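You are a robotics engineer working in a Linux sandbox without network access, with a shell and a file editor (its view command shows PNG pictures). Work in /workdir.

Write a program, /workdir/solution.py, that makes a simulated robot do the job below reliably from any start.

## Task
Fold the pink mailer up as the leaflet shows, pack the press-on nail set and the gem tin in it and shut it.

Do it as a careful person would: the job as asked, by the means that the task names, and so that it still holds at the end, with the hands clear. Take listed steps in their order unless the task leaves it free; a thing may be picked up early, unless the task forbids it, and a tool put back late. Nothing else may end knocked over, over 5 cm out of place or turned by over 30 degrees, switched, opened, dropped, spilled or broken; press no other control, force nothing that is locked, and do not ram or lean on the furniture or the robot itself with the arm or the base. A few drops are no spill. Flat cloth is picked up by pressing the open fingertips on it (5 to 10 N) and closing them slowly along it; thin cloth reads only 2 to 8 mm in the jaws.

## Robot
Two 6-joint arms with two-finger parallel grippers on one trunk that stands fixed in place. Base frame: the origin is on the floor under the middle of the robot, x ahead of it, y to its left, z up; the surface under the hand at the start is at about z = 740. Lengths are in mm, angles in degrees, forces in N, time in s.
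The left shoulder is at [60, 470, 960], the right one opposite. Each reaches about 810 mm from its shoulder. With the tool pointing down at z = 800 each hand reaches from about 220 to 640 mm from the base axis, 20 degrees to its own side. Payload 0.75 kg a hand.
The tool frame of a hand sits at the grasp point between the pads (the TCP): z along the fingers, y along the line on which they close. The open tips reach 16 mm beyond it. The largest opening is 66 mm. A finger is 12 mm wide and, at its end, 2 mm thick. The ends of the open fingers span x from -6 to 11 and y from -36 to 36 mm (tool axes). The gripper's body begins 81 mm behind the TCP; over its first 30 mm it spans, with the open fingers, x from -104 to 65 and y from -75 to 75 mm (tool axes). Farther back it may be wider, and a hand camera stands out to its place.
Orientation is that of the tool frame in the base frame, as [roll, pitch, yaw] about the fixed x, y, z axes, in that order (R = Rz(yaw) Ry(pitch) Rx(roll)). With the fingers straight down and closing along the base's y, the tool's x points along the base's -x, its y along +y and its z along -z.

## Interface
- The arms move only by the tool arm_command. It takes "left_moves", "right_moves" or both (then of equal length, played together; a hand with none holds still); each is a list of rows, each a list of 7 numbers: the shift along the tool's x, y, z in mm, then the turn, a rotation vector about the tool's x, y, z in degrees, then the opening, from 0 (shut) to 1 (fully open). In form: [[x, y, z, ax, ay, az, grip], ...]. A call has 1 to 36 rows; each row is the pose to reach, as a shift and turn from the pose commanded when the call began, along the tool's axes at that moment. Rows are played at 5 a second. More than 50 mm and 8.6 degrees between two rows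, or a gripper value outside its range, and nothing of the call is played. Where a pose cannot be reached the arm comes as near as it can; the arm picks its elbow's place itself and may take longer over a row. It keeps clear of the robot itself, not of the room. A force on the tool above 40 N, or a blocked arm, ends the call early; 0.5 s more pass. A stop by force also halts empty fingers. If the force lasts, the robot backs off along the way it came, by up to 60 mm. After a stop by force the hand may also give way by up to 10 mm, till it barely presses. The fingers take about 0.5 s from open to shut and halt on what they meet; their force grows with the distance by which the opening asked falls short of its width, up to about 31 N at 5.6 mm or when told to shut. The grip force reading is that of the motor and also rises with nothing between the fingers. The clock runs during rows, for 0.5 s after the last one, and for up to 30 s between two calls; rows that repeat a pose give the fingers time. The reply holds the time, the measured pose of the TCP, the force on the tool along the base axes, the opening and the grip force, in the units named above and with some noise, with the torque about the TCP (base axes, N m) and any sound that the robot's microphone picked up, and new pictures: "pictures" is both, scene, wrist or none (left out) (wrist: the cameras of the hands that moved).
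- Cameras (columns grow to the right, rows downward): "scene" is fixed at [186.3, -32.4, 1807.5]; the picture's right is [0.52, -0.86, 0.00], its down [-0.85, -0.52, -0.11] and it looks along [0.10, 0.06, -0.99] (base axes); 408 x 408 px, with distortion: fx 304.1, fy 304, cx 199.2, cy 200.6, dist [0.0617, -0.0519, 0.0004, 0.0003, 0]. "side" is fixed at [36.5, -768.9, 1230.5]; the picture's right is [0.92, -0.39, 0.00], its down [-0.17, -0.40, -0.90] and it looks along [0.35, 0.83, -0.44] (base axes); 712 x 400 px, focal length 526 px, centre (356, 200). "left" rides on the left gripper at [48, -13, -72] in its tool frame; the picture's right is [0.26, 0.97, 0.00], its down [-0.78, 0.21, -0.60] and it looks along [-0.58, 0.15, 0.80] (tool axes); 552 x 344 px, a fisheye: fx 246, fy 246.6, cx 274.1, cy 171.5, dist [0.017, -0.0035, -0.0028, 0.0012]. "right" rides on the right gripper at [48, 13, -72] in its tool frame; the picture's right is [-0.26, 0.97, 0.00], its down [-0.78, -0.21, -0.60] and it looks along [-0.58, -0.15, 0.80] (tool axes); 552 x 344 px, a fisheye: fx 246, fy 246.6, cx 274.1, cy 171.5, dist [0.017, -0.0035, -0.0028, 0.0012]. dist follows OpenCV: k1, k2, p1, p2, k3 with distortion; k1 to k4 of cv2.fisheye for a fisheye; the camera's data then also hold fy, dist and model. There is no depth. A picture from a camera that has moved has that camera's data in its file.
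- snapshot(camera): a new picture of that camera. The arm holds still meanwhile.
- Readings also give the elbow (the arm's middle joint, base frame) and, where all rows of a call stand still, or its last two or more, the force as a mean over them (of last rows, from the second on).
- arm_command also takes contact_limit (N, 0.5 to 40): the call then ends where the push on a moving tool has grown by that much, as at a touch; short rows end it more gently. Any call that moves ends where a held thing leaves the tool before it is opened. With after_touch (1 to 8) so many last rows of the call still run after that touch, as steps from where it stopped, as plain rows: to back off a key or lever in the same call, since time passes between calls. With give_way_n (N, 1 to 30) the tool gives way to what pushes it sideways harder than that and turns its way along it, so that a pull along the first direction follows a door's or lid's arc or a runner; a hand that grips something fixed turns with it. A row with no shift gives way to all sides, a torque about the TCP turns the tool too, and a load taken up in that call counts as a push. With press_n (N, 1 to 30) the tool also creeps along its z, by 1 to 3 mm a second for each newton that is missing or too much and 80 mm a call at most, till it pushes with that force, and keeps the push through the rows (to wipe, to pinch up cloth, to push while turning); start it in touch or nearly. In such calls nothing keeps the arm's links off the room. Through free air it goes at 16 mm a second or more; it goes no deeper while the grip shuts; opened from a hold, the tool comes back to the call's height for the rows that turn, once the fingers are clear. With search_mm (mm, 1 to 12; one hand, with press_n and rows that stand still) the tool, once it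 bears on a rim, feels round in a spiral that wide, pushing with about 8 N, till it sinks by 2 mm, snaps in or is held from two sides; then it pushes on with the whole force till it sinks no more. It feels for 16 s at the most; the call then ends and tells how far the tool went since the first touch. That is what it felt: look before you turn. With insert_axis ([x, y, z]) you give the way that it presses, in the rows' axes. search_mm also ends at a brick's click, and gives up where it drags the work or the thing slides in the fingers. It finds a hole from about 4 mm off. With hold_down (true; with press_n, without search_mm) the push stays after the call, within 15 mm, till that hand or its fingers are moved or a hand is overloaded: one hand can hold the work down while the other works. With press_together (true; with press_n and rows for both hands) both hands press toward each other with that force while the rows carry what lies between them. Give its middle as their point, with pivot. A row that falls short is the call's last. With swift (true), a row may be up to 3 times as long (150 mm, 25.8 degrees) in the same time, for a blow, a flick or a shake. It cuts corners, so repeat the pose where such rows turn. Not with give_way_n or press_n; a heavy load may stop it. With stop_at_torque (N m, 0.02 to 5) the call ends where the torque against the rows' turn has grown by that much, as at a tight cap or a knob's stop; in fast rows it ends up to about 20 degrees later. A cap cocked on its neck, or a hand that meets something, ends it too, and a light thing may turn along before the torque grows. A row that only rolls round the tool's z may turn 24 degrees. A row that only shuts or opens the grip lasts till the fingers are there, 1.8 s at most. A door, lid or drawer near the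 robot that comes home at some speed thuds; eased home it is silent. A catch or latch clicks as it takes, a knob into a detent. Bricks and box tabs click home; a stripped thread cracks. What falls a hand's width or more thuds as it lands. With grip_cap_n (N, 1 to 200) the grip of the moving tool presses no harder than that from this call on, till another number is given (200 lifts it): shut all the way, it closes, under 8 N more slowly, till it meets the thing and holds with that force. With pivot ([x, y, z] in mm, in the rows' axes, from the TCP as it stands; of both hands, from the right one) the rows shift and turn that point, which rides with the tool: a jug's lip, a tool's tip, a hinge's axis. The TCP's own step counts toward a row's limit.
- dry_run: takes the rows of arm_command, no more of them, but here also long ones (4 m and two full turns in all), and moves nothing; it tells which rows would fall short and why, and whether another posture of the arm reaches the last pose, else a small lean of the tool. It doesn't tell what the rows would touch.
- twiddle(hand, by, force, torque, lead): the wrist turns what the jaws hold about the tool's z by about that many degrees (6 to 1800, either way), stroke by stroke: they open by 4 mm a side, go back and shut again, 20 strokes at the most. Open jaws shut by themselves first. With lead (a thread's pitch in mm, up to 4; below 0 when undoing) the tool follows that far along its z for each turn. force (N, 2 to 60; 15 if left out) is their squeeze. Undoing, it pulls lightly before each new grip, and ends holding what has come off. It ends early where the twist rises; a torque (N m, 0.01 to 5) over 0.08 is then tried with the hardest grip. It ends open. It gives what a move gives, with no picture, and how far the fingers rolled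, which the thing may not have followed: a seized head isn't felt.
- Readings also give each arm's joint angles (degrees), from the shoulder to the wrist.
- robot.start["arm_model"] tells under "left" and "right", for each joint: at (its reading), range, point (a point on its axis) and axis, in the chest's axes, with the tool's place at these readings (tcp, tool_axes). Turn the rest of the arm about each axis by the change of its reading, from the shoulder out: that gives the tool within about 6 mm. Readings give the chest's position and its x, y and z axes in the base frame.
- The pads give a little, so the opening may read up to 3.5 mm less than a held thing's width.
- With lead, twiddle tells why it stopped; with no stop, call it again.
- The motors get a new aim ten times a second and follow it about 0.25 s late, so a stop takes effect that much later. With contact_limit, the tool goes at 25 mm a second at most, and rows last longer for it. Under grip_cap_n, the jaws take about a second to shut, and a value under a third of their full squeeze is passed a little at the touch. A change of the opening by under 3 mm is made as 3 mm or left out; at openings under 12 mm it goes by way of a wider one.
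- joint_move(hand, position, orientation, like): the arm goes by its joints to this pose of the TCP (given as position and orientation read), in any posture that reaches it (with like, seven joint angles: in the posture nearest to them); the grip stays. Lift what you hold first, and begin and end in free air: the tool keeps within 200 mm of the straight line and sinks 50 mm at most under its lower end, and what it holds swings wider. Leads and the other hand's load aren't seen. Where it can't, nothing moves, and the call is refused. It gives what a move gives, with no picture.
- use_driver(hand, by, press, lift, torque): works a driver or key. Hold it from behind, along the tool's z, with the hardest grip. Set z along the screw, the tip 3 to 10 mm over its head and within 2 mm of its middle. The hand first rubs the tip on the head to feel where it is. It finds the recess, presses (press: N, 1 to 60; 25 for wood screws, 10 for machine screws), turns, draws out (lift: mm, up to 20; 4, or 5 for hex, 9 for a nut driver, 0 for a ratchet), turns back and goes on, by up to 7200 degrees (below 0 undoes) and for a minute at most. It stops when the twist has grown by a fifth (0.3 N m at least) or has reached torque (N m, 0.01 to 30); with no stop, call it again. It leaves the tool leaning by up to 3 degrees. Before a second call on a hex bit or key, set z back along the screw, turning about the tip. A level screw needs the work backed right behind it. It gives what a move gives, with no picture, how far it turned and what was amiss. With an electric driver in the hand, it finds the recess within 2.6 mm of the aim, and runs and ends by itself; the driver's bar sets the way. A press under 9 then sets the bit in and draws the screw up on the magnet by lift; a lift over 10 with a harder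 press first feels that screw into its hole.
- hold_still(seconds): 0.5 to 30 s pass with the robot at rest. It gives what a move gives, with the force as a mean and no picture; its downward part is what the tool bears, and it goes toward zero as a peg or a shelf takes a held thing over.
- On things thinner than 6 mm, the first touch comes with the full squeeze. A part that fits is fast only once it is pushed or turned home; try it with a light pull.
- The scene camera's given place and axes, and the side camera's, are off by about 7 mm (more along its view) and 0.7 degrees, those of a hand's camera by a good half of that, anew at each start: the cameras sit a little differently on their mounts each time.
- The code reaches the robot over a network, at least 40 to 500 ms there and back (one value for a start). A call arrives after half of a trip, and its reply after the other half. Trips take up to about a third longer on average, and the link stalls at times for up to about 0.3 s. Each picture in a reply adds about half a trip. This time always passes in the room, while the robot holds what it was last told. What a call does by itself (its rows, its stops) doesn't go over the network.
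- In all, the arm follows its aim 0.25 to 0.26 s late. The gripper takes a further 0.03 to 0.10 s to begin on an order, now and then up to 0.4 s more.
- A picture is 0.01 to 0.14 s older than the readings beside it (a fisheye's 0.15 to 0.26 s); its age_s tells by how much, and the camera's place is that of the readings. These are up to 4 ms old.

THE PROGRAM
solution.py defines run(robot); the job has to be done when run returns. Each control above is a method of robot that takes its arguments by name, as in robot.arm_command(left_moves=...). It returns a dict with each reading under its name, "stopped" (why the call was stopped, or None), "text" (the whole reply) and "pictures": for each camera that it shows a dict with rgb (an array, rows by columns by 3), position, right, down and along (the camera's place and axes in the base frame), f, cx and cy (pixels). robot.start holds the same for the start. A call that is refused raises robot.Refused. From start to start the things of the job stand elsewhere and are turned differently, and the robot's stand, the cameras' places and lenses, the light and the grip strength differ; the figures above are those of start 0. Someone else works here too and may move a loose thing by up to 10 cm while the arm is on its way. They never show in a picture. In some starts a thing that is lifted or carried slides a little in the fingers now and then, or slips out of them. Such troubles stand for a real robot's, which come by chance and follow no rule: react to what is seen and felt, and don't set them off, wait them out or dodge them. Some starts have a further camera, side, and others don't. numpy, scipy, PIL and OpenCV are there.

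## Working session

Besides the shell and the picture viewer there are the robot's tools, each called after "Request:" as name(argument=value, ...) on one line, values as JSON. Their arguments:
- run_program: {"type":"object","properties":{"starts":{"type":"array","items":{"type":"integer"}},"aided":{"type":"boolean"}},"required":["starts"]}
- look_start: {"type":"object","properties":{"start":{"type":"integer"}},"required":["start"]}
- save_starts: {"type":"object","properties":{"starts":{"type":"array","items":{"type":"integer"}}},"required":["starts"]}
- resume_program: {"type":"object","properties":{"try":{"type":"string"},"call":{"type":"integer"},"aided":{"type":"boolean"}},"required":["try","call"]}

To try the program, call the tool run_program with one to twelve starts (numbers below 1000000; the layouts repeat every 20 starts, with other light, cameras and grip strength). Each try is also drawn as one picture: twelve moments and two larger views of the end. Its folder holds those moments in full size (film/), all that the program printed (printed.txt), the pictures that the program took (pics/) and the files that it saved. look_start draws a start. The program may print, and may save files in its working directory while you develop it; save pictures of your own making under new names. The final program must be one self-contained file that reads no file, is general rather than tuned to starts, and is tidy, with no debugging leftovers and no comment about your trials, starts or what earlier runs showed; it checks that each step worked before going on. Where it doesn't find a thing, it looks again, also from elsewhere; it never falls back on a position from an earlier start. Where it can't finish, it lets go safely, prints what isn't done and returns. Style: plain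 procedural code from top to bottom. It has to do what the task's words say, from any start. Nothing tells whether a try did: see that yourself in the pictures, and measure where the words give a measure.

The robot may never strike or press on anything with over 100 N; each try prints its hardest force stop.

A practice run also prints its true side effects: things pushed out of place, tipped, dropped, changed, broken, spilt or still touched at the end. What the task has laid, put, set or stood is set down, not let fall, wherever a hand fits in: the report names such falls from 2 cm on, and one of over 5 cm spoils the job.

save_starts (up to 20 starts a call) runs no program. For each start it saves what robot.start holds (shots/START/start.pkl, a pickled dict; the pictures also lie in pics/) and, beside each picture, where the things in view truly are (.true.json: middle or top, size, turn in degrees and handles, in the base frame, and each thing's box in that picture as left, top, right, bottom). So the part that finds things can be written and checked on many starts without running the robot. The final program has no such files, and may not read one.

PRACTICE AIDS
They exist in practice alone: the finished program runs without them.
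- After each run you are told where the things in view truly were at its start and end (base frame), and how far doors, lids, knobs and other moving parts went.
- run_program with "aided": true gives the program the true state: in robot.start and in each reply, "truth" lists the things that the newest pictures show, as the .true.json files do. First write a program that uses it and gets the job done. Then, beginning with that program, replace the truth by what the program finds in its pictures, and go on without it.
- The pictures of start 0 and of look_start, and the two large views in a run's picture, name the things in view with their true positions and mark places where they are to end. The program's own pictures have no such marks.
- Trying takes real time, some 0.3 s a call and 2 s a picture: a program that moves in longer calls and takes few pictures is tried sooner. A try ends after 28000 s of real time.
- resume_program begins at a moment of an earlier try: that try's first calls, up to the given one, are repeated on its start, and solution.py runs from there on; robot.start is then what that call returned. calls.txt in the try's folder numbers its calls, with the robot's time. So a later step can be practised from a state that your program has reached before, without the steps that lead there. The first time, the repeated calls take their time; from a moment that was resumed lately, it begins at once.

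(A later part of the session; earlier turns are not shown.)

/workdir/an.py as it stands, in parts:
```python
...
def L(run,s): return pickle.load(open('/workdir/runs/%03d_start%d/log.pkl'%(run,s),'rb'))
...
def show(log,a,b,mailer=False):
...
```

```bash
cd /workdir && cat src/b_see.py src/d_prep.py
```

```text
# ---------------------------------------------------------------- seeing

PLAY = {'scene': V(0.03, 0.03, 0.03, 0.3, 0.3, 0.3), 'left': V(0.2, 0.2, 0.2, 0.7, 0.7, 0.7),
        'right': V(0.2, 0.2, 0.2, 0.7, 0.7, 0.7)}


def given_pose(picture):
    axes = np.c_[picture['right'], picture['down'], picture['along']]
    return Rotation.from_matrix(axes).as_matrix(), V(*picture['position'])


def camera_pose(view, fit, nudge=np.zeros(6)):
    camera = view['camera']
    R, t = view['given']
    if camera in HANDS:
        p, tool = true_pose(camera, view['joints'], fit)
        R, t = tool @ S['mount'][camera][0], p + tool @ S['mount'][camera][1]
    e = errors(fit, camera)[:6] + nudge
    return R @ turn(e[:3]), t + R @ e[3:]


def project(view, pose, points):
    x, y, z = ((points - pose[1]) @ pose[0]).T
    if view.get('model') == 'fisheye':
        r = np.hypot(x, y) + 1e-9
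        angle = np.minimum(np.arctan2(r, z), 1.7)
        scale = angle * np.polyval([*view['dist'][::-1], 1], angle ** 2) / r
        u, v = x * scale, y * scale
    else:
        k1, k2, p1, p2, k3 = view.get('dist', np.zeros(5))
        x, y = x / z, y / z
        r2 = x * x + y * y
        scale = np.polyval([k3, k2, k1, 1], np.minimum(r2, 1.5))
        u, v = x * scale + 2 * p1 * x * y + p2 * (r2 + 2 * x * x), y * scale + p1 * (r2 + 2 * y * y) + 2 * p2 * x * y
    return np.c_[view['f'] * u + view['cx'], view.get('fy', view['f']) * v + view['cy']]


def from_above(view, image, middle, half, pitch, z=TABLE):
    """The image laid on the level plane at z, rows along x and columns along y, and the places of its cells."""
    steps = np.arange(-(half // pitch), half // pitch + 1) * pitch
    places = np.stack(np.meshgrid(middle[0] + steps, middle[1] + steps, [z], indexing='ij'), -1)[:, :, 0]
    pixels = project(view, camera_pose(view, S['fit']), places.reshape(-1, 3)).reshape(len(steps), -1, 2)
    return cv2.remap(image.astype(np.float32), pixels.astype(np.float32), None, cv2.INTER_LINEAR), places[..., :2]


def make_view(camera, picture):
    """A picture with its colours told relative to the table's. Pink runs from -1 (table) to 1; 0 is neither."""
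    view = dict(picture, camera=camera, given=given_pose(picture))
    if camera in HANDS:
        R = view['given'][0] @ S['mount'][camera][0].T
        view['joints'] = joints(camera, view['given'][1] - R @ S['mount'][camera][1], R)
    r, g, b = cv2.split(cv2.GaussianBlur(picture['rgb'].astype(np.float32), (0, 0), 0.6) + 4)
    colour = np.dstack([np.log(r / g), np.log(b / g), np.maximum(r, g)])
    top = from_above(view, colour, (440, 0), 420, 10)[0][20:-20].reshape(-1, 3)
    top = top[top[:, 2] > 0.5 * np.percentile(top[:, 2], 95)]
    wood = np.median(top[top[:, 1] <= np.percentile(top[:, 1], 10) + 0.08], 0)
    red, blue, light = colour[..., 0] - wood[0], colour[..., 1] - wood[1], colour[..., 2] / wood[2]
    grey = red - 0.29 * blue < -0.11
    pink = np.clip((blue + 0.7 * red) / 0.23 - 1, -1, 1) * (~grey & (light > 0.3))
    return dict(view, pink=pink, white=grey & (light > 0.6), red=red, blue=blue, light=light)


def take(camera):
    return make_view(camera, S['robot'].snapshot(camera=camera)['pictures'][camera])


def cover(view, pose, points):
    """For each pixel the number, from 1 on, of the panel that it shows, given the mailer's edge points."""
    labels = np.zeros(view['pink'].shape, np.uint8)
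    corners = np.round(project(view, pose, points) * 16).astype(np.int32)
    nearness = 2 * points[:, 2] - np.linalg.norm(points - pose[1], axis=1)
    for number in np.argsort(np.bincount(EDGE_PANEL, nearness) / np.bincount(EDGE_PANEL)):
        cv2.fillPoly(labels, [corners[EDGE_PANEL == number]], int(number) + 1, shift=4)
    return labels


def covered(view, fit):
    return cover(view, camera_pose(view, fit), outline(fit)[0])


def pink_edges(view, fit, nudge, reach):
    """The edge points on the mailer's silhouette where pink ends within reach: that pixel and the way out there."""
    pose = camera_pose(view, fit, nudge)
    points, out, normal = outline(fit)
    pixels = project(view, pose, points)
    way = (project(view, pose, points + np.cross(normal, out)) - pixels)[:, ::-1] * (1, -1)
    way /= np.linalg.norm(way, axis=1, keepdims=True) + 1e-9
    way *= np.sign(np.sum(way * (project(view, pose, points + out) - pixels), 1, keepdims=True))

    def along(image, offsets):
        places = pixels[:, None] + way[:, None] * offsets[:, None]
        return map_coordinates(image, [places[..., 1], places[..., 0]], order=1)

    mask = along((cover(view, pose, points) > 0).astype(np.float32), V(-2.5, 2.5, 5))
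    rim = EDGE_STRAIGHT & (mask[:, 0] > 0.5) & (mask[:, 1:].max(1) < 0.5)
    offsets = np.arange(-reach, reach + 0.1, 0.5)
    profile = along(view['pink'], np.arange(-reach - 3, reach + 3.1, 0.5))
    drop = np.lib.stride_tricks.sliding_window_view(profile, 13, 1) @ np.sign(6 - np.arange(13)) / 6
    best = (drop - 0.4 * abs(offsets) / reach).argmax(1)
    peak = drop[np.arange(len(drop)), best]
    weight = np.clip(drop - 0.75 * peak[:, None], 0, None) * (abs(offsets - offsets[best, None]) < 3) + 1e-12
    found = np.flatnonzero(rim & (peak > 1.15))
    shift = weight @ offsets / weight.sum(1)

    # where the card's cut edge is turned away from the camera, the nearer face bounds the pink
    sight = pose[1] - points
    face = 1.5 * normal * (np.sign(np.sum(sight * normal, 1)) * (np.sum(sight * out, 1) < 0))[:, None]
    shift -= np.sum(way * (project(view, pose, points + face) - pixels), 1)
    return found, (pixels + way * shift[:, None])[found], way[found]


def refine(views, names, spread, reaches):
    """Changes the named values, whose covariance is spread, till the mailer's silhouette lies on the pink edges.

    Gives the new fit, its covariance and the share of the edges found that it explains."""
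    n = len(names)
    prior = block_diag(np.linalg.inv(spread), *[np.diag(PLAY[view['camera']] ** -2) for view in views])
    change = np.zeros(len(prior))

    def changed(d):
        return {**S['fit'], **{name: S['fit'][name] + d[i] for i, name in enumerate(names)}}, d[n:].reshape(-1, 6)

    def misfit(d):
        fit, nudges = changed(d)
        points = outline(fit)[0]
        return np.concatenate([np.sum((project(view, camera_pose(view, fit, nudge), points[found]) - pixels) * way, 1)
                               for view, nudge, (found, pixels, way) in zip(views, nudges, edges)])

    for reach in reaches:
        fit, nudges = changed(change)
        edges = [pink_edges(view, fit, nudge, reach) for view, nudge in zip(views, nudges)]
        miss = misfit(change)
        slope = np.array([misfit(change + d) - miss for d in 0.01 * np.eye(len(change))]).T / 0.01
        left = miss
        for _ in range(5):
            weight = 0.25 / (max(0.8, reach / 5) ** 2 + left ** 2)
            knowledge = slope.T @ (slope * weight[:, None]) + prior
            step = -np.linalg.solve(knowledge, slope.T @ (weight * miss) + prior @ change)
            left = miss + slope @ step
        change += step
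    return changed(change)[0], np.linalg.inv(knowledge)[:n, :n], np.sum(abs(left) < 1.5)


def doubt(views, fit):
    """How much of what the mailer should cover is seen to be bare table."""
    seen = np.concatenate([view['pink'][covered(view, fit) > 0] for view in views])
    return (np.sum(seen < -0.3) + 1) / (np.sum(abs(seen) > 0.3) + 1)


def search(view):
    """Finds the mailer, folded as it is, anywhere on the table."""
    seen, places = from_above(view, view['pink'], MIDDLE, 560, 4)
    options = []
    for yaw in range(-60, 61, 4) if S['bent'] else range(-180, 180, 4):
        guess = dict(S['fit'], yaw=yaw)
        shape = from_above(view, covered(view, guess) > 0, (guess['x'], guess['y']), 280, 4)[0]
        _, score, _, (column, row) = cv2.minMaxLoc(cv2.matchTemplate(seen, shape, cv2.TM_CCORR))
        options.append((score, *places[row + len(shape) // 2, column + len(shape) // 2], yaw))
    S['fit'].update(zip(('x', 'y', 'yaw'), max(options)[1:]))


def merit(view, fit):
    """How much pink the mailer covers, less how unevenly each panel is shaded."""
    labels = covered(view, fit)
    card = (labels > 0) & (view['pink'] > 0.3)
    panel = labels[card]
    uneven = sum((values - (np.bincount(panel, values) / (np.bincount(panel) + 1e-9))[panel]) ** 2
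                 for values in (np.log(view['light'][card]) / 0.12, view['red'][card] / 0.08))
    return view['pink'][labels > 0].sum() - 0.5 * np.sum(uneven / (1 + uneven))


def scan(views, name, expected):
    """Sets a fold to the angle that fits the pictures best, leaning to the expected one."""
    S['fit'][name] = max([expected, *range(-60 if 'ear' in name else 0, 125, 4)], key=lambda angle: sum(
        merit(view, {**S['fit'], name: angle}) for view in views) - abs(angle - expected))


def measure(views, expected):
    """Updates the mailer's place and folds; expected holds the folds that were worked on. If the pictures don't
    bear that out, the mailer is searched for and all its folds are in question."""
    S['fit'].update(expected)
    S['bent'] += [name for name in expected if name not in S['bent']]
    names = ['x', 'y', 'yaw', *S['bent']]
    spread = np.diag(V(8, 8, 3, *[8 if name in expected else 3 for name in S['bent']]) ** 2)
    before = dict(S['fit'])
    for lost in (False, True, True):
        if lost:
            search(views[0])
        for _ in range(2):
            S['fit'] = refine(views, names[:3], spread[:3, :3], (12, 6))[0]
            for name in S['bent'] if lost else expected:
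                scan(views, name, before[name])
            S['fit'] = refine(views, names, spread, (8, 4, 3))[0]
        if doubt(views, S['fit']) < 0.08:
            return True
    S['fit'] = before
    return False


def find_item(view, item, near, within, top=TABLE + 17):
    """The middle of an item's top and the heading of its long side, or None."""
    pitch = 2 if view['camera'] == 'scene' else 1
    teal = view['blue'] > 0.12 - 0.1 * view['red'] * (item == 'nail set')
    mark = (view['red'] < -0.5) & (view['light'] > 0.08) & (teal == (item == 'gem tin'))
    layers, places = from_above(view, np.dstack([mark, view['white']]), near, within, pitch, top)
    mark = cv2.morphologyEx((layers[..., 0] > 0.5).astype(np.uint8), cv2.MORPH_OPEN, np.ones((4 // pitch,) * 2))
    count, labels = cv2.connectedComponents(cv2.dilate(mark, np.ones((16 // pitch,) * 2)))
    for label in sorted(range(1, count), key=lambda k: mark[labels == k].sum(), reverse=True):
        cells = places[(labels == label) & (mark > 0)]
        values, vectors = np.linalg.eigh(np.cov(cells.T) if len(cells) > 2 else np.eye(2))
        across, along = vectors.T
        ends = np.percentile(cells @ vectors, (1, 99), axis=0)
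        width, length = ends[1] - ends[0]
        middle = vectors @ ends.mean(0)
        if item == 'gem tin' and 26 < width and length < 48:
            return middle, 0
        if item == 'nail set' and 14 < width < 36 and 56 < length < 84:
            offset = (places - middle) @ across
            beside = layers[..., 1] * (abs((places - middle) @ along) < 40) * (abs(offset) < 36)
            return middle + 6 * across * np.sign(np.sum(beside * offset)), np.degrees(np.arctan2(along[1], along[0]))
    return None


# ---------------------------------------------------------------- getting ready

WORKPLACE = V(390, 0, 0)
# where a hand looks at the blank from: x, y on its own side, height, tilt and spin
FIRST_VIEWS = [(400, 210, 140, 10, 90), (420, 150, 130, 20, 135), (460, 110, 130, 25, 160), (300, 110, 130, 25, 0),
               (380, 90, 130, 40, -90)]
CLOSE_VIEWS = [(380, 230, 120, 18, 90), (460, 70, 90, 14, 180), (470, 90, 100, 45, 140), (290, 90, 90, 42, 0),
               (320, 130, 90, 10, 45), (400, 70, 120, 62, -90), (370, 40, 100, 8, -90), (480, 80, 90, 50, -165)]


def begin(robot):
    S.update(robot=robot, reply=robot.start, clicks=0, bent=[], packed={}, adrift=set(), mount={}, told={}, joints={},
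             drag={hand: np.zeros(6) for hand in HANDS}, aim={hand: {'gap': 66} for hand in HANDS},
             fit={'x': MIDDLE[0], 'y': 0, 'yaw': 0})
    scene = [0.5] * 3 + [5] * 3
    arm = [0.3] * 3 + [3] * 3 + [0.5] * 3 + [3] * 3 + [1.2] * 3 + [3] * 3
    S['unknown'] = ['x', 'y', 'yaw', *[('scene', i) for i in range(6)], *itertools.product(HANDS, range(18))]
    S['spread'] = np.diag(V(50, 50, 20, *scene, *arm, *arm) ** 2)
    S['fit'].update({key: 0 for key in itertools.product(('scene', *HANDS), range(18))})
    for hand in HANDS:
        (p, R), (axes, place) = read_pose(hand), given_pose(robot.start['pictures'][hand])
        S['mount'][hand] = R.T @ axes, R.T @ (place - p)
        S['told'][hand] = p, R
        adopt(hand)


def aside(hand):
    return aim_at((400, 400 * SIDE[hand], TABLE + 190), lean(hand, 0, 90), 66)


def stand_aside():
    go({hand: route(hand, aside(hand), 150) for hand in HANDS}, 45, 8.2)


def learn(view):
    """Lets one picture of the flat blank improve the mounting errors of the arms and cameras."""
    fit, spread, explained = refine([view], S['unknown'], S['spread'], (40, 25, 15, 8, 4, 3, 3))
    good = explained > 40 and doubt([view], fit) < 0.05
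    if good:
        S['fit'], S['spread'] = fit, spread
    return good


def calibrate(viewpoints):
    """Finds the flat blank and learns from it where the fingertips and the cameras truly are."""
    S['spread'][:3, :3] += np.diag(V(50, 50, 20) ** 2)
    stand_aside()
    for _ in range(TRIES):
        view = take('scene')
        search(view)
        if learn(view):
            break
    else:
        raise Unfinished('the flat mailer is not to be seen')
    offset = V(*np.clip([S['fit']['x'] - WORKPLACE[0], S['fit']['y']], (-20, -200), (20, 200)), TABLE)
    for hand in HANDS:
        s = SIDE[hand]
        for x, y, z, tilt, spin in viewpoints:
            travel(hand, aim_at(offset * V(1, s * offset[1] > 0, 1) + V(x, s * y, z), lean(hand, tilt, spin), 66), 80)
            learn(take(hand))
        travel(hand, aside(hand), 130)


def choose_workplace():
    """The hand that is to work at the lid, and a pose of the blank that brings the lid within that hand's reach
    and keeps both clear of the leaflet."""
    view = take('scene')
    white, places = from_above(view, view['white'] & (view['light'] > 0.8), (700, 0), 360, 4)
    leaflet = places[cv2.erode((white > 0.5).astype(np.uint8), np.ones((3, 3))) > 0]
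    leaflet = leaflet[leaflet[:, 0] > 520]
    options = []
    for x, y, yaw, hand in itertools.product(range(385, 364, -5), range(-45, 46, 15), range(-12, 13, 2), HANDS):
        ahead, beside = ((leaflet - (x, y)) @ Rz(yaw)[:2, :2]).T * [[1], [SIDE[hand]]]
        room = ahead[(beside > -75) & (beside < 250)].min(initial=320) - 263
        reach = np.linalg.norm((V(x, y, 0) + Rz(yaw) @ V(221, 241 * SIDE[hand], 0) - shoulder(hand))[:2])
        cost = np.sum(V((385 - x) / 8, y / 25, yaw / 7, max(0, 20 - room) / 4.5, max(0, reach - 543) / 4) ** 2)
        options.append((cost - room / 500, hand, x, y, yaw))
    _, hand, *pose = min(options)
    return hand, V(*pose)


def drag(pose):
    """Slides the mailer to the pose x, y, yaw, with one hand's fingertips on the flat card at each side."""
    def tips(hand, point, u, z, push=0):
        x, y, yaw = now + (pose - now) * u
        return aim_at(V(x, y, TABLE + z) + Rz(yaw) @ V(point[0], point[1] * SIDE[hand], 0), lean(hand, 35, 0, 75), 0,
                      (0, 0, -push))

    def handiest(hand):
        flat = [(0, 175)] + [(-78, 108), (78, 108), (155, 100)] * (not S['bent'])
        return min(flat, key=lambda point: max(abs(tips(hand, point, u, 0)['p'][0] - 385) for u in (0, 1)))

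    def slide(hand, point):
        level = tip_height(hand)
        way = tips(hand, point, 1, 0)['p'] - tips(hand, point, 0, 0)['p']
        rubbing = V(0, 0, -8) + 5.5 * way / max(8, np.linalg.norm(way))
        return [dict(tips(hand, point, u, level), force=rubbing, rows=1) for u in np.linspace(0, 1, rows)] \
            + [slowly(tips(hand, point, 1, level, 3), 4), tips(hand, point, 1, 25)]

    for attempt in range(TRIES + 2):
        now = V(fold('x'), fold('y'), fold('yaw'))
        if np.all(abs(pose - now) < V(6, 10, 2) * (1 + attempt / 3)):
            return
        points = {hand: handiest(hand) for hand in HANDS}
        rows = 6 + int(np.linalg.norm((pose - now) * V(1, 1, 3)) / 9)
        go({hand: route(hand, tips(hand, points[hand], 0, 25), 90) for hand in HANDS}, 45, 8.2)
        go({hand: [tips(hand, points[hand], 0, 4), slowly(tips(hand, points[hand], 0, 3, 8), 5)] for hand in HANDS}, 10)
        go({hand: slide(hand, points[hand]) for hand in HANDS}, 10)
        S['fit'].update(zip(('x', 'y', 'yaw'), pose))
        look(*HANDS)
    raise Unfinished('the mailer cannot be brought within reach')


def lay_out():
    """Clears the table's middle, brings the blank there and chooses the hand that works at the lid."""
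    calibrate(FIRST_VIEWS)
    S['lid hand'], pose = choose_workplace()
    for item in WIDTH:
        make_room(item, pose[1])
    look(*HANDS)
    drag(pose)
    calibrate(CLOSE_VIEWS)
```

```bash
cd /workdir && cat src/e_items.py src/g_run.py dev.py x2.py; cat lg lg2 lgw mk; cat ed.py an.py pv.py
```

```text
# ---------------------------------------------------------------- the nail set and the gem tin

WIDTH = {'nail set': 54, 'gem tin': 48}
RADIUS = {'nail set': 52, 'gem tin': 24}
AHEAD = {'nail set': 5, 'gem tin': 1}       # how far beyond an item's middle the fingertips take it


def spot(item):
    """Looks for an item on the table, from the scene camera first and then from the hands."""
    stand_aside()
    found = find_item(take('scene'), item, MIDDLE, 560)
    for y, hand in itertools.product((400, 470, 320, 220), HANDS):
        if found:
            break
        travel(hand, dict(aside(hand), p=V(350, y * SIDE[hand], TABLE + 160)), 150)
        found = find_item(take(hand), item, (350, (y - 100) * SIDE[hand]), 260)
    if not found:
        raise Unfinished(f'the {item} is not to be seen')
    return found


def grip_aim(hand, item, place, heading):
    """The grip across an item that the arm reaches with ease, clear of the robot's stand."""
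    options = []
    for yaw in heading + np.arange(0, 360, 180 if item == 'nail set' else 15):
        aim = aim_at(V(*place, TABLE + 5) + Rz(yaw) @ V(AHEAD[item], 0, 0), Rz(yaw) @ Ry(-15) @ lean(hand, 0, 180), 66)
        q = joints_for(hand, aim)
        housing = (aim['p'] + aim['R'] @ V(-108, 0, -125))[0] - 22
        strain = max(0, 190 - housing) + max(0, abs(q[5]) - 160) + max(0, q[2] - 145) + max(0, 25 - q[4])
        options.append((100 * strain + q[5], aim))
    return min(options, key=lambda option: option[0])[1]


def holds(hand, item):
    return abs(S['reply'][hand + '_opening'] + 1 - WIDTH[item]) < 4


def close_on(hand, aim):
    move(hand, [slowly(dict(aim, gap=0), 1), slowly(dict(aim, gap=0), 5)], grip_cap_n=10)


def pick_up(hand, item, found):
    """Takes an item from the table, looking at it again from right above."""
    for _ in range(2 * TRIES):
        aim = grip_aim(hand, item, *found)
        nearby = np.linalg.norm(aim['p'] - S['aim'][hand]['p']) < 120
        travel(hand, shifted(aim, z=45), 50 if nearby else 130)
        again = find_item(take(hand), item, found[0], 150)
        moved = not again or np.linalg.norm(again[0] - found[0]) > 12 or abs((again[1] - found[1] + 90) % 180 - 90) > 12
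        found = again or spot(item)
        if moved:
            continue
        aim = grip_aim(hand, item, *found)
        move(hand, route(hand, shifted(aim, z=25), 25) + [aim], 12)
        if tip_height(hand) < 12:
            close_on(hand, aim)
            if holds(hand, item):
                return
        move(hand, [slowly(aim, 3), shifted(aim, z=45)], 15, grip_cap_n=200)
    raise Unfinished(f'the {item} cannot be picked up')


def let_go(hand):
    aim = dict(S['aim'][hand], gap=66)
    move(hand, [slowly(aim, 4), shifted(aim, z=60)], 20, grip_cap_n=200)


def make_room(item, middle):
    """Sets an item aside if it lies where the flaps and the hands need the table, with the mailer at y = middle or 0."""
    for _ in range(TRIES):
        place, heading = spot(item)
        hand = 'left' if place[1] > 0 else 'right'
        limit = max(0, middle * SIDE[hand]) + 258 + RADIUS[item]
        if abs(place[1]) > limit:
            return
        pick_up(hand, item, (place, heading))
        aim = S['aim'][hand]
        goal = dict(aim, p=V(np.clip(aim['p'][0], 310, 380), SIDE[hand] * (limit + 27), aim['p'][2]))
        try:
            move(hand, [shifted(aim, z=12), shifted(goal, z=12), goal], 15, carrying=True)
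        except Stopped:
            pass
        let_go(hand)
    raise Unfinished(f'the {item} cannot be moved out of the way')


def in_box(hand, x, y, z, gap=0):
    """The grip on an item over the floor, leaning clear of the lid and the side wall; z is its lowest edge."""
    roll = Rx(10 * SIDE[hand])
    return at(V(x, y, z + 7.7) + roll @ V(0, 0, 5), roll @ Ry(-15) @ lean(hand, 0, 180), gap)


def put_in(hand, item, y):
    """Carries the held item over the side wall and sets it on the floor, the nail set against the back wall."""
    s = SIDE[hand]
    move(hand, [shifted(S['aim'][hand], z=20)], 15, carrying=True)
    travel(hand, in_box(hand, -10, 250 * s, 15), 25, carrying=True)
    look(OTHER[hand])
    move(hand, [in_box(hand, -10, 190 * s, 78), in_box(hand, -5, y, 78), in_box(hand, 6, y, 78)], carrying=True)
    seen = find_item(take(hand), item, S['aim'][hand]['p'], 70, TABLE + tip_height(hand) + 12)
    if not seen or not holds(hand, item):
        raise Stopped('the item slipped')
    x = 6 + np.clip(1 - in_mailer(seen[0])[0], -8, 8)
    snug = x + (7 if item == 'nail set' else 0)
    move(hand, [in_box(hand, x, y, 76), in_box(hand, x, y, 4), in_box(hand, snug, y, 2), in_box(hand, snug, y, -1)], 10,
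         carrying=True)
    gap = WIDTH[item] + 7
    move(hand, [slowly(in_box(hand, snug, y, -1, gap), 4), in_box(hand, snug - 2, y, 15, gap),
                in_box(hand, 4, y, 80, gap), in_box(hand, -5, y, 85, 66)], 15, grip_cap_n=200)


def lies_inside(hand, item):
    """Looks into the mailer from above; gives the item's place on its floor, or None."""
    travel(hand, in_box(hand, -5, 30 * SIDE[hand], 85, 66), 95)
    seen = find_item(take(hand), item, (fold('x'), fold('y')), 110, TABLE + 20)
    move(hand, [shifted(S['aim'][hand], -10, 190 * SIDE[hand], 20)])
    return in_mailer(seen[0]) if seen and np.all(abs(in_mailer(seen[0])) < (45, 75)) else None


def pack(item):
    for _ in attempts(lambda: item in S['packed'], f'the {item} is not in the mailer'):
        found = spot(item)
        hand = 'left' if found[0][1] > 0 else 'right'
        pick_up(hand, item, found)
        put_in(hand, item, 35 * SIDE[hand])
        place = lies_inside(hand, item)
        if place is not None:
            S['packed'][item] = place
        look(*HANDS)


# ---------------------------------------------------------------- the job

def attempts(done, complaint, passable=None):
    """Counts the attempts at a step till done() holds; after the last one, passable() will do."""
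    for attempt in range(TRIES):
        if done():
            return
        yield attempt
    if not (passable or done)():
        raise Unfinished(complaint)


def back_off():
    """Takes both hands away from the work the way that their fingers came."""
    for _ in range(TRIES):
        try:
            opened = {hand: dict(aim, gap=min(66, S['reply'][hand + '_opening'] + 8)) for hand, aim in S['aim'].items()}
            go({hand: [slowly(shifted(aim), 4), backed(aim, 60), shifted(backed(aim, 60), z=40)]
                for hand, aim in opened.items()}, 15, grip_cap_n=200)
            return stand_aside()
        except Stopped:
            pass


def persist(step, *arguments):
    """Does a step; if a move is stopped, backs off, looks at what it has left and starts the step again."""
    for _ in range(TRIES):
        try:
            return step(*arguments)
        except Stopped as stop:
            reason = stop
            back_off()
            look(*HANDS)
    raise Unfinished(f'the hands keep being stopped ({reason})')


def run(robot):
    begin(robot)
    try:
        persist(lay_out)
        lid_hand = S['lid hand']
        persist(start_creases, lid_hand)
        persist(raise_front, OTHER[lid_hand])
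        persist(raise_back, lid_hand)
        persist(drag, WORKPLACE)
        for hand in HANDS:
            persist(fold_ears, hand)
        for hand in HANDS:
            persist(fold_side, hand)
        for item in WIDTH:
            persist(pack, item)
        persist(fold_tuck, 'right')
        for hand in HANDS:
            persist(fold_wing, hand)
        persist(shut, 'right')
        stand_aside()
        print('The mailer is folded, packed and shut.')
    except (Unfinished, Stopped, robot.Refused) as trouble:
        print(f'The job is not finished: {trouble}.')
        back_off()


# ================================================================ development harness
import pickle, copy, glob, traceback, time
np.set_printoptions(precision=1, suppress=True, linewidth=200)
D = {'n': 0, 'log': [], 'T': {}, 'marks': []}
def log(*a):
    with open('log.txt', 'a') as f: print(*a, file=f)
def fm(v, d=0): return '(' + ' '.join('%.*f' % (d, x) for x in v) + ')'
TN = {'front': 'front wall', 'back': 'back wall', 'lid': 'lid', 'tuck': 'tuck flap'}
def tname(n): return 'pink mailer ' + TN.get(n, n.replace('wing', 'lid wing'))
def short(n): return ''.join(w[0] for w in n.split()) + ('i' if 'wing' in n else '')
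def state(): return copy.deepcopy({k: v for k, v in S.items() if k not in ('robot', 'reply')})
class Spy:
    def __init__(s, robot): s.r = robot; s.start = robot.start; s.Refused = robot.Refused
    def __getattr__(s, name):
        def f(**kw):
            r = getattr(s.r, name)(**kw); D['n'] += 1
            for t in r.get('truth') or []: D['T'][t['name']] = t
            D['log'].append((name, dict(n=D['n'], S=state(), kw=kw), r))
            if r.get('stopped'): log(D['n'], 'STOP', r['stopped'][:110])
            for l in r['text'].split('\n'):
                if 'out of reach' in l: log(D['n'], 'SHORT', l[:10], l[58:130]); break
                if 'heard' in l: log(D['n'], l)
            return r
        return f
def truth_line():
    T = D['T']; f = S['fit']; m = T.get('pink mailer')
    if not m: return fm([f['x'], f['y'], f['yaw']]) + ' ' + ' '.join('%s=%.0f' % (short(n), f[n]) for n in S['bent'])
    o = fm([f['x'], f['y'], f['yaw']]) + 'e' + fm([f['x'] - m['centre'][0], f['y'] - m['centre'][1], f['yaw'] - m['yaw'] - 90], 1) + (' TILT%d' % m['tilt'] if m['tilt'] else '')
    for n in PANELS:
        t = T.get(tname(n))
        if t and (abs(t['now'] - f.get(FOLD[n], 0)) > 3 or FOLD[n] in D.get('show', ())): o += ' %s=%.0f/%.0f' % (short(n), f.get(FOLD[n], 0), t['now'])
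    return o
def wrap(name, after):
    inner = globals()[name]
    def f(*a, **k):
        r = inner(*a, **k); after(r, *a, **k); return r
    globals()[name] = f
def _measure(r, views, expected):
    D['show'] = list(expected); log(D['n'], 'see' if r else 'LOST', ''.join(v['camera'][0] for v in views), truth_line(), 'd%.2f' % doubt(views, S['fit']))
def _learn(r, view):
    if not r or D.get('verbose'): log(D['n'], 'learn', view['camera'], r)
def _cal(r, *a):
    log(D['n'], 'cal', truth_line(), *[c[0] + fm(errors(S['fit'], c)[:6 if c == 'scene' else 18], 1) for c in ('scene',) + HANDS])
wrap('measure', _measure); wrap('learn', _learn); wrap('calibrate', _cal)
def mark(tag):
    D['marks'].append((tag, D['n'], state())); log(D['n'], '##', tag, 't=%.0f' % S['reply']['time'])
def restore(robot, run, n):
    d = pickle.load(open(glob.glob('/workdir/runs/%s/marks.pkl' % run)[0], 'rb'))
    S.update([m for m in d if m[1] == n][-1][2]); S['robot'] = robot; S['reply'] = robot.start; D['n'] = n
real_run = globals().get('run')
def run(robot):
    spy = Spy(robot); D['log'].append(('start', dict(n=0), robot.start))
    for t in robot.start.get('truth') or []: D['T'][t['name']] = t
    try: (globals().get('main') or real_run)(spy)
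    except Exception: log(traceback.format_exc()[-900:])
    pickle.dump(D['log'], open('log.pkl', 'wb')); pickle.dump(D['marks'], open('marks.pkl', 'wb'))
def _persist(step, *a):
    mark(step.__name__ + ' ' + ' '.join(map(str, a))); return real_persist(step, *a)
real_persist = persist; persist = _persist
def _item(r, view, item, near, within, top=TABLE + 17):
    t = [t for k, t in D['T'].items() if item in k and 'goal' not in k]
    if t: log(D['n'], 'item', view['camera'][0], item[:4], fm(t[0]['centre']), r and 'e' + fm(r[0] - t[0]['centre'][:2], 1) + ('a%.0f' % ((r[1] - t[0]['yaw'] + 90) % 180 - 90) if item == 'nail set' else ''))
wrap('find_item', _item)
_print = print
def print(*a, **k):
    if not k: log('PRINT', *a)
    _print(*a, **k)
def restore_at(robot, run, n):
    l = pickle.load(open('/workdir/runs/%s/log.pkl' % run, 'rb'))
    k = [i for i, e in enumerate(l) if e[1]['n'] == n][0]
    S.update(l[k][1]['S']); 
    if k + 1 < len(l) and l[k][0] == 'snapshot':
        for key in ('fit', 'bent', 'spread'): S[key] = l[k + 1][1]['S'][key]
    S['robot'] = robot; S['reply'] = robot.start; D['n'] = n
def tipnow(h):
    p, R = true_pose(h, joints(h, *read_pose(h)), S['fit']); return p + R @ TIPS
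def tell(tag=''):
    MR, Mt = placing(S['fit'])
    log(D['n'], tag, *['%s%s e%s F%s g%.0f' % (h[0], fm(MR.T @ (tipnow(h) - Mt)), fm(MR.T @ (tipnow(h) - S['aim'][h]['p']), 1), fm(MR.T @ S['reply'][h + '_force']), S['reply'][h + '_opening']) for h in HANDS])
def see(tag='', *cams):
    for c in cams or ('scene',):
        try: S['robot'].snapshot(camera=c)
        except Exception: pass
    T = D['T']; m = T['pink mailer']; MR, Mt = placing(S['fit'])
    o = ' '.join('%s=%.0f' % (short(n), T[tname(n)]['now']) for n in PANELS if tname(n) in T and n != 'floor' and abs(T[tname(n)]['now']) > 1.5)
    log(D['n'], tag, *['%s%s e%s F%s' % (h[0].upper(), fm(MR.T @ (tipnow(h) - Mt)), fm(MR.T @ (tipnow(h) - S['aim'][h]['p'])), fm(MR.T @ S['reply'][h + '_force'])) for h in D.get('hands', HANDS)], '|', o, '|', fm(m['centre']), m['yaw'] + 90, m['tilt'] or '')
real_go = go
def go(plans, *a, **k):
    real_go(plans, *a, **k)
    if D.get('watch'):
        D['hands'] = [h for h in plans][:1]; see('w', 'scene', *D['watch'][1:])
def carry_on(robot, *options):
    best = []
    for run_, n in options:
        t = [float(l.split('t=')[-1]) for l in open('/workdir/runs/%s/log.txt' % run_) if l.startswith('%d ##' % n)][-1]
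        m = [m for m in pickle.load(open('/workdir/runs/%s/marks.pkl' % run_, 'rb')) if m[1] == n][-1]
        best.append((abs(t - robot.start['time']) + sum(np.linalg.norm(m[2]['told'][h][0] - robot.start[h + '_position']) for h in HANDS), run_, n, m[0]))
    _, run_, n, tag = min(best); restore(robot, run_, n); log('resume', run_, n)
    g = globals(); g['begin'] = lambda r: None; inner = g['persist']; D['skip'] = tag
    def skipping(step, *a):
        name = step.__name__ + ' ' + ' '.join(map(str, a))
        if D['skip'] and name != D['skip']: return
        D['skip'] = None
        if name.strip() == D.get('until'): mark(name); raise KeyboardInterrupt
        inner(step, *a)
    g['persist'] = skipping
    try: real_run(robot)
    except KeyboardInterrupt: pass
def watched(*names, cams=()):
    for name in names:
        def f(hand, *a, inner=globals()[name], **k):
            D['watch'] = (1, *[hand if c == 'own' else OTHER[hand] if c == 'other' else c for c in cams])
            try: return inner(hand, *a, **k)
            finally: D['watch'] = None
        globals()[name] = f
def main(robot):
    watched('lift_flap','roll_over',cams=('own','other'))
    D['until']='pack nail set'
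    global TRIES
    real_roll=roll_over
    def once(hand):
        c=S['clicks']; real_roll(hand)
        if S['clicks']==c: D['fails']=D.get('fails',0)+1
        if D.get('fails',0)>1: mark('stop'); raise KeyboardInterrupt
    globals()['roll_over']=once
    carry_on(robot,('079_start0',244),('079_start13',252),('079_start7',249),('079_start18',271),('079_start9',301))
#!/usr/bin/env python3
import sys,glob,re
drop=sys.argv[2] if len(sys.argv)>2 and sys.argv[2] else 'NOTHING'
first=int(sys.argv[3]) if len(sys.argv)>3 else 0
for d in sorted(glob.glob('/workdir/runs/%s*'%(sys.argv[1]+('' if '_' in sys.argv[1] else '_start')))):
    print('==',d.split('/')[-1]); out=[]; last=None
    for l in open(d+'/log.txt'):
        l=l.rstrip(); l=re.sub(r' s\(.*','',l); l=re.sub(r'\(the readings are from.*|stopped in |\(1 is at the shoulder\)| on the tool passed its limit','',l)
        n=l.split(' ')[0]
        if re.search(drop,l) or (n.isdigit() and int(n)<first) or re.match(r'\s+[~^]+$',l): continue
        k=re.sub(r'[\d.]+','',l)[:52] if 'SHORT' in l else None
        if k and k==last: out[-1][1]+=1; continue
        last=k; out.append([l[:200],1])
    if len(out)>70: out=out[:40]+[['...',1]]+out[-30:]
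    for l,n in out: print(l+(' x%d'%n if n>1 else ''))
./lg "$@" | sed 's/ [lr][fb]e=[0-9]* / /g; s/ [lr][fb]e=[0-9]* / /g; s/ [lr][oi]w=[0-9]* / /g;s/ [lr]wt=[0-9]* / /g; s/ [lr][oi]w=[0-9]* / /g' | cut -c1-190
cat runs/$1*/log.txt | sed -E 's/ (f|b|l|t|[lr][fb]e|[lr]wi)=-?[0-9]+ / /g; s/ (f|b|l|t|[lr][fb]e|[lr]wi)=-?[0-9]+ / /g;s/ (f|b|l|t|[lr][fb]e|[lr]wi)=-?[0-9]+ / /g; s/ low=90 lwt=9[0-9] liw=8[0-9] / /; s/ \| \([0-9]+ .*//; s/stopped in |\(the readings.*|; the commanded.*//g' | cut -c1-150 | awk -v a=${2:-0} '($1+0>=a || $1+0==0)'
#!/bin/sh
cat src/*.py dev.py $1 > solution.py
def sub(f,a,b):
    f='/workdir/src/'+f.replace('.py','')+'.py'; s=open(f).read(); assert s.count(a)==1,(f,s.count(a),a); open(f,'w').write(s.replace(a,b))
def redef(f,name,text):
    import re
    f='/workdir/src/'+f.replace('.py','')+'.py'; s=open(f).read(); a=s.index('def %s('%name)
    m=re.search(r'\n\n\n',s[a:]); b=a+m.start() if m else len(s)
    text=text.strip('\n')
    open(f,'w').write(s[:a]+text+s[b:] if text else s[:a]+s[b+3:])
import pickle, glob, sys, numpy as np
from tools import *
np.set_printoptions(precision=1, suppress=True, linewidth=200)
src=''.join(open(f).read() for f in sorted(glob.glob('/workdir/src/*.py')))
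exec(src)
def L(run,s): return pickle.load(open('/workdir/runs/%03d_start%d/log.pkl'%(run,s),'rb'))
def use(e):
    S.clear(); S.update(e[1]['S']); S['reply']=e[2]
def tipnow(h,e):
    use(e); p,R=true_pose(h,joints(h,*read_pose(h)),S['fit']); return p+R@TIPS,R
def show(log,a,b,mailer=False):
    for e in log[a:b+1]:
        if e[0]!='arm_command': print(e[1]['n'],e[0]); continue
        r=e[2]; o='%d t%.0f'%(e[1]['n'],r['time'])
        for h in HANDS:
            p,R=tipnow(h,e); A=S['aim'][h]; MR,Mt=placing(S['fit']) if mailer else (np.eye(3),V(0,0,740))
            o+=' |%s%2d aim%s err%s F%s g%.0f'%(h[0],len(e[1]['kw'].get(h+'_moves',[])),np.round(MR.T@(A['p']-Mt)).astype(int),MR.T@(p-A['p']),np.round(MR.T@r[h+'_force']).astype(int),r[h+'_opening'])
        print(o, r['stopped'] or '')
import sys,glob
from tools import *
# pv.py run cam first last cols scale [x0 y0 x1 y1]
run,cam,a,b,cols,scale=sys.argv[1],sys.argv[2],int(sys.argv[3]),int(sys.argv[4]),int(sys.argv[5]),float(sys.argv[6])
d=glob.glob('/workdir/runs/%s*'%run)[0]
l=pickle.load(open(d+'/log.pkl','rb')); ims=[]
for e in l:
    if a<=e[1]['n']<=b:
        for c,p in (e[2].get('pictures') or {}).items():
            if c in cam.split(','):
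                im=p['rgb'].copy()
                if len(sys.argv)>7: x0,y0,x1,y1=map(int,sys.argv[7:11]); im=im[y0:y1,x0:x1].copy()
                im=cv2.resize(im,None,fx=scale,fy=scale,interpolation=cv2.INTER_CUBIC if scale>1 else cv2.INTER_AREA)
                cv2.putText(im,str(e[1]['n']),(3,14),0,0.5,(255,255,0),1); ims.append(im)
sheet(ims,cols,'/workdir/t.png')
```

```bash
cd /workdir && ./lgw 082 | cut -c1-150
```

```text
resume 079_start0 244
244 ## fold_side left t=672
249 see sl (397 1 1)e(1.3 4.6 0.8) rfe=97/100 rbe=96/100 d0.01
255 see sl (397 1 1)e(1.5 4.6 0.6) f=92/93 rbe=96/100 d0.01
262 see sl (397 1 1)e(1.5 4.6 0.6) b=88/90 l=2/-0 rbe=97/100 d0.01
269 see sl (398 1 1)e(2.0 4.2 0.7) rbe=97/100 d0.01
273 w L(-16 188 21) e(-1 2 1) F(1 -1 3) |
277 w L(-18 190 3) e(-3 4 2) F(-1 2 21) |
281 w L(-18 177 7) e(-3 -2 -2) F(2 4 -6) | low=2
285 w L(-23 136 87) e(-8 -10 -2) F(-0 2 -5) | lwt=3 liw=-2
289 w L(-15 200 39) e(0 1 1) F(1 -1 4) | lwt=3 liw=-2
293 w L(-16 68 110) e(-1 2 -1) F(-6 7 1) | lwt=3 liw=-2
297 w L(-15 207 147) e(0 2 -1) F(7 -3 -3) | lwt=3 liw=-2
300 see sl (398 1 1)e(1.1 4.2 0.8) low=3/0 lwt=-2/3 liw=-2/-2 rbe=97/100 d0.01
304 w L(-15 191 21) e(0 2 1) F(1 -1 3) | lwt=3 liw=-2
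308 w L(-18 193 3) e(-3 4 2) F(-2 1 21) | lwt=3 liw=-2
312 w L(-19 177 7) e(-4 -3 -2) F(1 6 -6) | lwt=5
316 w L(-20 140 85) e(-5 -6 -4) F(1 2 -5) | low=28 lwt=22 liw=12
320 w L(-16 200 39) e(-1 1 0) F(-0 -1 3) | low=7 lwt=7
324 w L(-15 69 109) e(0 2 -2) F(-6 8 1) | low=83 lwt=14 liw=5
328 w L(-15 206 146) e(-0 1 -1) F(8 -3 -4) | low=83 lwt=8
331 see sl (398 1 1)e(1.0 3.9 0.9) low=39/39 lwt=6/8 liw=6/1 rbe=96/100 d0.01
337 see sl (399 2 1)e(1.7 3.9 -0.1) low=40/39 lwt=4/8 liw=4/1 rbe=97/100 d0.01
341 w L(1 226 27) e(-1 1 1) F(1 -1 4) | low=39 lwt=8
345 w L(2 105 88) e(-1 2 -1) F(-5 8 2) | low=87 lwt=12 liw=4
349 w L(9 84 54) e(2 -1 5) F(-9 10 12) | low=90 lwt=69 liw=24
350 STOP row 9 (left hand): the force on the tool passed its limit at 40 N 
366 see slr (393 -12 4)e(0.2 3.7 0.3) low=45/50 lwt=7/37 rbe=97/100 d0.02
371 see sl (395 -12 4)e(1.6 3.3 0.2) low=51/50 lwt=24/37 liw=24/10 rbe=97/100 d0.01
375 w L(4 190 76) e(2 1 1) F(1 0 3) | low=50 lwt=37 liw=10
379 w L(5 94 77) e(1 1 0) F(-4 9 3) | low=89 lwt=43 liw=10
383 w L(8 81 55) e(1 -4 6) F(-6 8 11) | low=90 lwt=69 liw=24
387 w L(9 74 28) e(2 1 -1) F(-4 8 4) | low=88 lwt=90 liw=53
391 w L(10 85 26) e(3 -1 2) F(3 -8 -1) | low=90 lwt=69 liw=111
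392 heard: click
395 w L(10 84 25) e(3 -1 13) F(-8 7 31) | low=90 lwt=81 liw=100
400 w L(10 81 16) e(3 3 -0) F(-5 9 3) | low=90 lwt=83 liw=97
404 w L(10 195 122) e(3 1 1) F(4 -8 -3) | low=90 lwt=83 liw=97
407 see sl (397 -12 3)e(1.4 4.4 0.4) f=88/91 lfe=98/90 lbe=98/90 low=88/90 lwt=75/83 liw=75/97 rbe=97/100 d0.02
415 see slr (397 -11 3)e(1.3 4.6 0.4) lfe=98/90 lbe=98/90 low=88/90 lwt=73/95 liw=73/85 rbe=97/100 d0.01
415 ## fold_side right t=914
420 see sr (397 -13 4)e(0.4 4.0 0.6) l=3/-0 lwt=90/95 liw=90/85 rbe=97/100 d0.01
424 w R(-14 -184 22) e(1 2 1) F(1 1 3) |
428 w R(-16 -186 3) e(-1 0 2) F(-5 -2 15) |
432 w R(-16 -178 6) e(-1 1 -2) F(4 -6 -6) | row=2
436 w R(-20 -136 85) e(-5 10 -3) F(1 -3 -6) | row=26 rwt=26 riw=15
440 w R(-13 -198 41) e(2 2 2) F(2 1 4) | row=7 rwt=10 riw=3
444 w R(-13 -67 111) e(2 -0 -0) F(-8 -7 2) | row=82 rwt=18 riw=8
448 w R(-14 -205 149) e(1 -0 1) F(8 2 -4) | row=82 rwt=18 riw=4
451 see sr (398 -13 4)e(0.5 4.3 0.7) l=3/-0 lwt=90/94 liw=90/85 rbe=97/100 row=36/82 rwt=10/18 riw=10/4 d0.01
457 see sr (398 -12 3)e(1.2 5.6 0.5) l=4/-0 lwt=90/94 liw=90/85 rbe=97/100 row=38/82 rwt=8/11 riw=8/4 d0.01
461 w R(3 -224 33) e(1 1 2) F(2 2 4) | row=38 rwt=11 riw=4
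465 w R(4 -101 88) e(1 1 0) F(-6 -9 1) | row=90 rwt=16 riw=8
469 w R(6 -83 48) e(-1 2 -0) F(-7 -8 5) | row=91 rwt=86 riw=13
473 w R(11 -75 31) e(4 -2 2) F(-6 -9 6) | row=91 rwt=99 riw=40
477 w R(12 -83 28) e(5 2 4) F(7 9 -2) | row=89 rwt=89 riw=76
481 w R(12 -83 28) e(5 2 16) F(-8 -7 32) | row=90 rwt=82 riw=84
486 w R(11 -81 17) e(4 -3 1) F(-1 -2 2) | row=90 rwt=85 riw=79
490 w R(9 -87 20) e(2 -2 -4) F(8 11 -8) | row=90 rwt=71 riw=109
491 heard: click
494 w R(9 -88 13) e(2 -2 1) F(-0 2 18) | row=90 rwt=81 riw=99
499 w R(10 -81 16) e(3 -3 0) F(-6 -9 2) | row=90 rwt=83 riw=96
503 w R(8 -193 122) e(1 1 1) F(8 7 -3) | row=90 rwt=83 riw=96
506 see sr (399 -13 3)e(1.0 5.4 1.1) lwt=90/94 liw=90/85 rfe=98/90 rbe=97/90 row=86/90 rwt=85/83 riw=85/96 d0.00
514 see slr (399 -13 3)e(1.4 5.5 0.0) f=88/91 lwt=90/94 liw=90/85 rfe=98/90 rbe=97/90 row=86/90 rwt=73/94 riw=73/85 d0.01
514 ## pack nail set t=1039
```

```bash
cd /workdir && cat > t1.py <<'E'
from an import *
l=L(82,0)
for e in l:
    if e[0]=='arm_command' and (340<=e[1]['n']<=352 or 374<=e[1]['n']<=392 or 460<=e[1]['n']<=478):
        i=l.index(e) if False else [k for k,x in enumerate(l) if x is e][0]
        show(l,i,i,True)
E
python3 t1.py; python3 pv.py 082 left,right 342 350 3 0.8
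```

```text
342 t819 |l14 aim[  3 103  88] err[-0.7  2.3 -0.8] F[-5  8  2] g35 |r 0 aim[  9 -96   4] err[-1.7  0.8 -0.9] F[-5 -6 22] g65 
346 t823 |l15 aim[ 7 85 48] err[ 1.8 -0.9  5.4] F[-9 10 12] g66 |r 0 aim[  9 -96   4] err[-1.5  0.8 -0.9] F[-4 -5 21] g66 
350 t826 |l 9 aim[ 7 73 29] err[ 5.8 -3.4 32.4] F[ 3 -5  2] g37 |r 0 aim[  9 -96   4] err[ 0.5 -0.7 -1. ] F[2 1 2] g66 stopped in row 9 (left hand): the force on the tool passed its limit at 40 N (the readings are from after the stop); the commanded pose is now the measured one
351 t829 |l12 aim[ -8  79 157] err[-4.4  1.6 -2.2] F[ 1 -3 -5] g45 |r12 aim[ -9 -96 100] err[-3.4 -1.4 -1.9] F[ 0 -1 -5] g66 
352 t834 |l21 aim[  8 398 190] err[-2.5 -0.4 -3.5] F[-7  2 -2] g66 |r21 aim[  -5 -402  190] err[-3.4  0.1 -1.3] F[ 0  1 -5] g66 
376 t870 |l 9 aim[ 4 94 77] err[0.8 0.7 0.5] F[-4  9  3] g55 |r 0 aim[  9 -95   4] err[ 2.6 -1.2 -0.7] F[-5 -4 22] g66 
380 t873 |l11 aim[ 7 85 48] err[ 1.5 -4.   6.1] F[-6  8 11] g64 |r 0 aim[  9 -95   4] err[ 2.7 -1.3 -0.8] F[-5 -5 21] g66 
384 t876 |l 9 aim[ 7 73 29] err[ 1.8  1.1 -0.7] F[-4  8  4] g36 |r 0 aim[  9 -95   4] err[ 3.6 -2.  -0.9] F[-3 -3 22] g65 
388 t880 |l11 aim[ 7 86 24] err[ 3.1 -0.7  2.4] F[ 3 -8 -1] g8 |r 0 aim[  9 -95   4] err[ 3.7 -2.1 -1. ] F[-4 -4 22] g66 
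392 t883 |l 9 aim[ 7 86 12] err[ 3.5 -1.2 13.1] F[-8  7 31] g8 |r 0 aim[  9 -95   4] err[ 4.  -2.2 -1.2] F[-2 -3 21] g66 
462 t984 |l 0 aim[ 2 67 62] err[ 2.5 -1.   0.2] F[-4  3 16] g40 |r14 aim[   3 -101   88] err[0.6 0.7 0.5] F[-6 -9  1] g38 
466 t988 |l 0 aim[ 2 67 62] err[ 2.7 -1.   0.2] F[-3  2 16] g40 |r15 aim[  7 -85  48] err[-0.8  1.8 -0.4] F[-7 -8  5] g64 
470 t991 |l 0 aim[ 2 67 62] err[ 2.7 -1.1  0.2] F[-4  2 15] g40 |r 9 aim[  7 -73  29] err[ 3.6 -2.2  2. ] F[-6 -9  6] g34 
474 t994 |l 0 aim[ 2 67 62] err[ 2.8 -1.1  0.1] F[-3  2 15] g40 |r11 aim[  7 -86  24] err[4.8 2.4 3.8] F[ 7  9 -2] g18 
478 t997 |l 0 aim[ 2 67 62] err[ 3.  -1.1 -0.3] F[-2  2 14] g40 |r 9 aim[  7 -86  12] err[ 5.4  2.3 16.1] F[-8 -7 32] g17 
```

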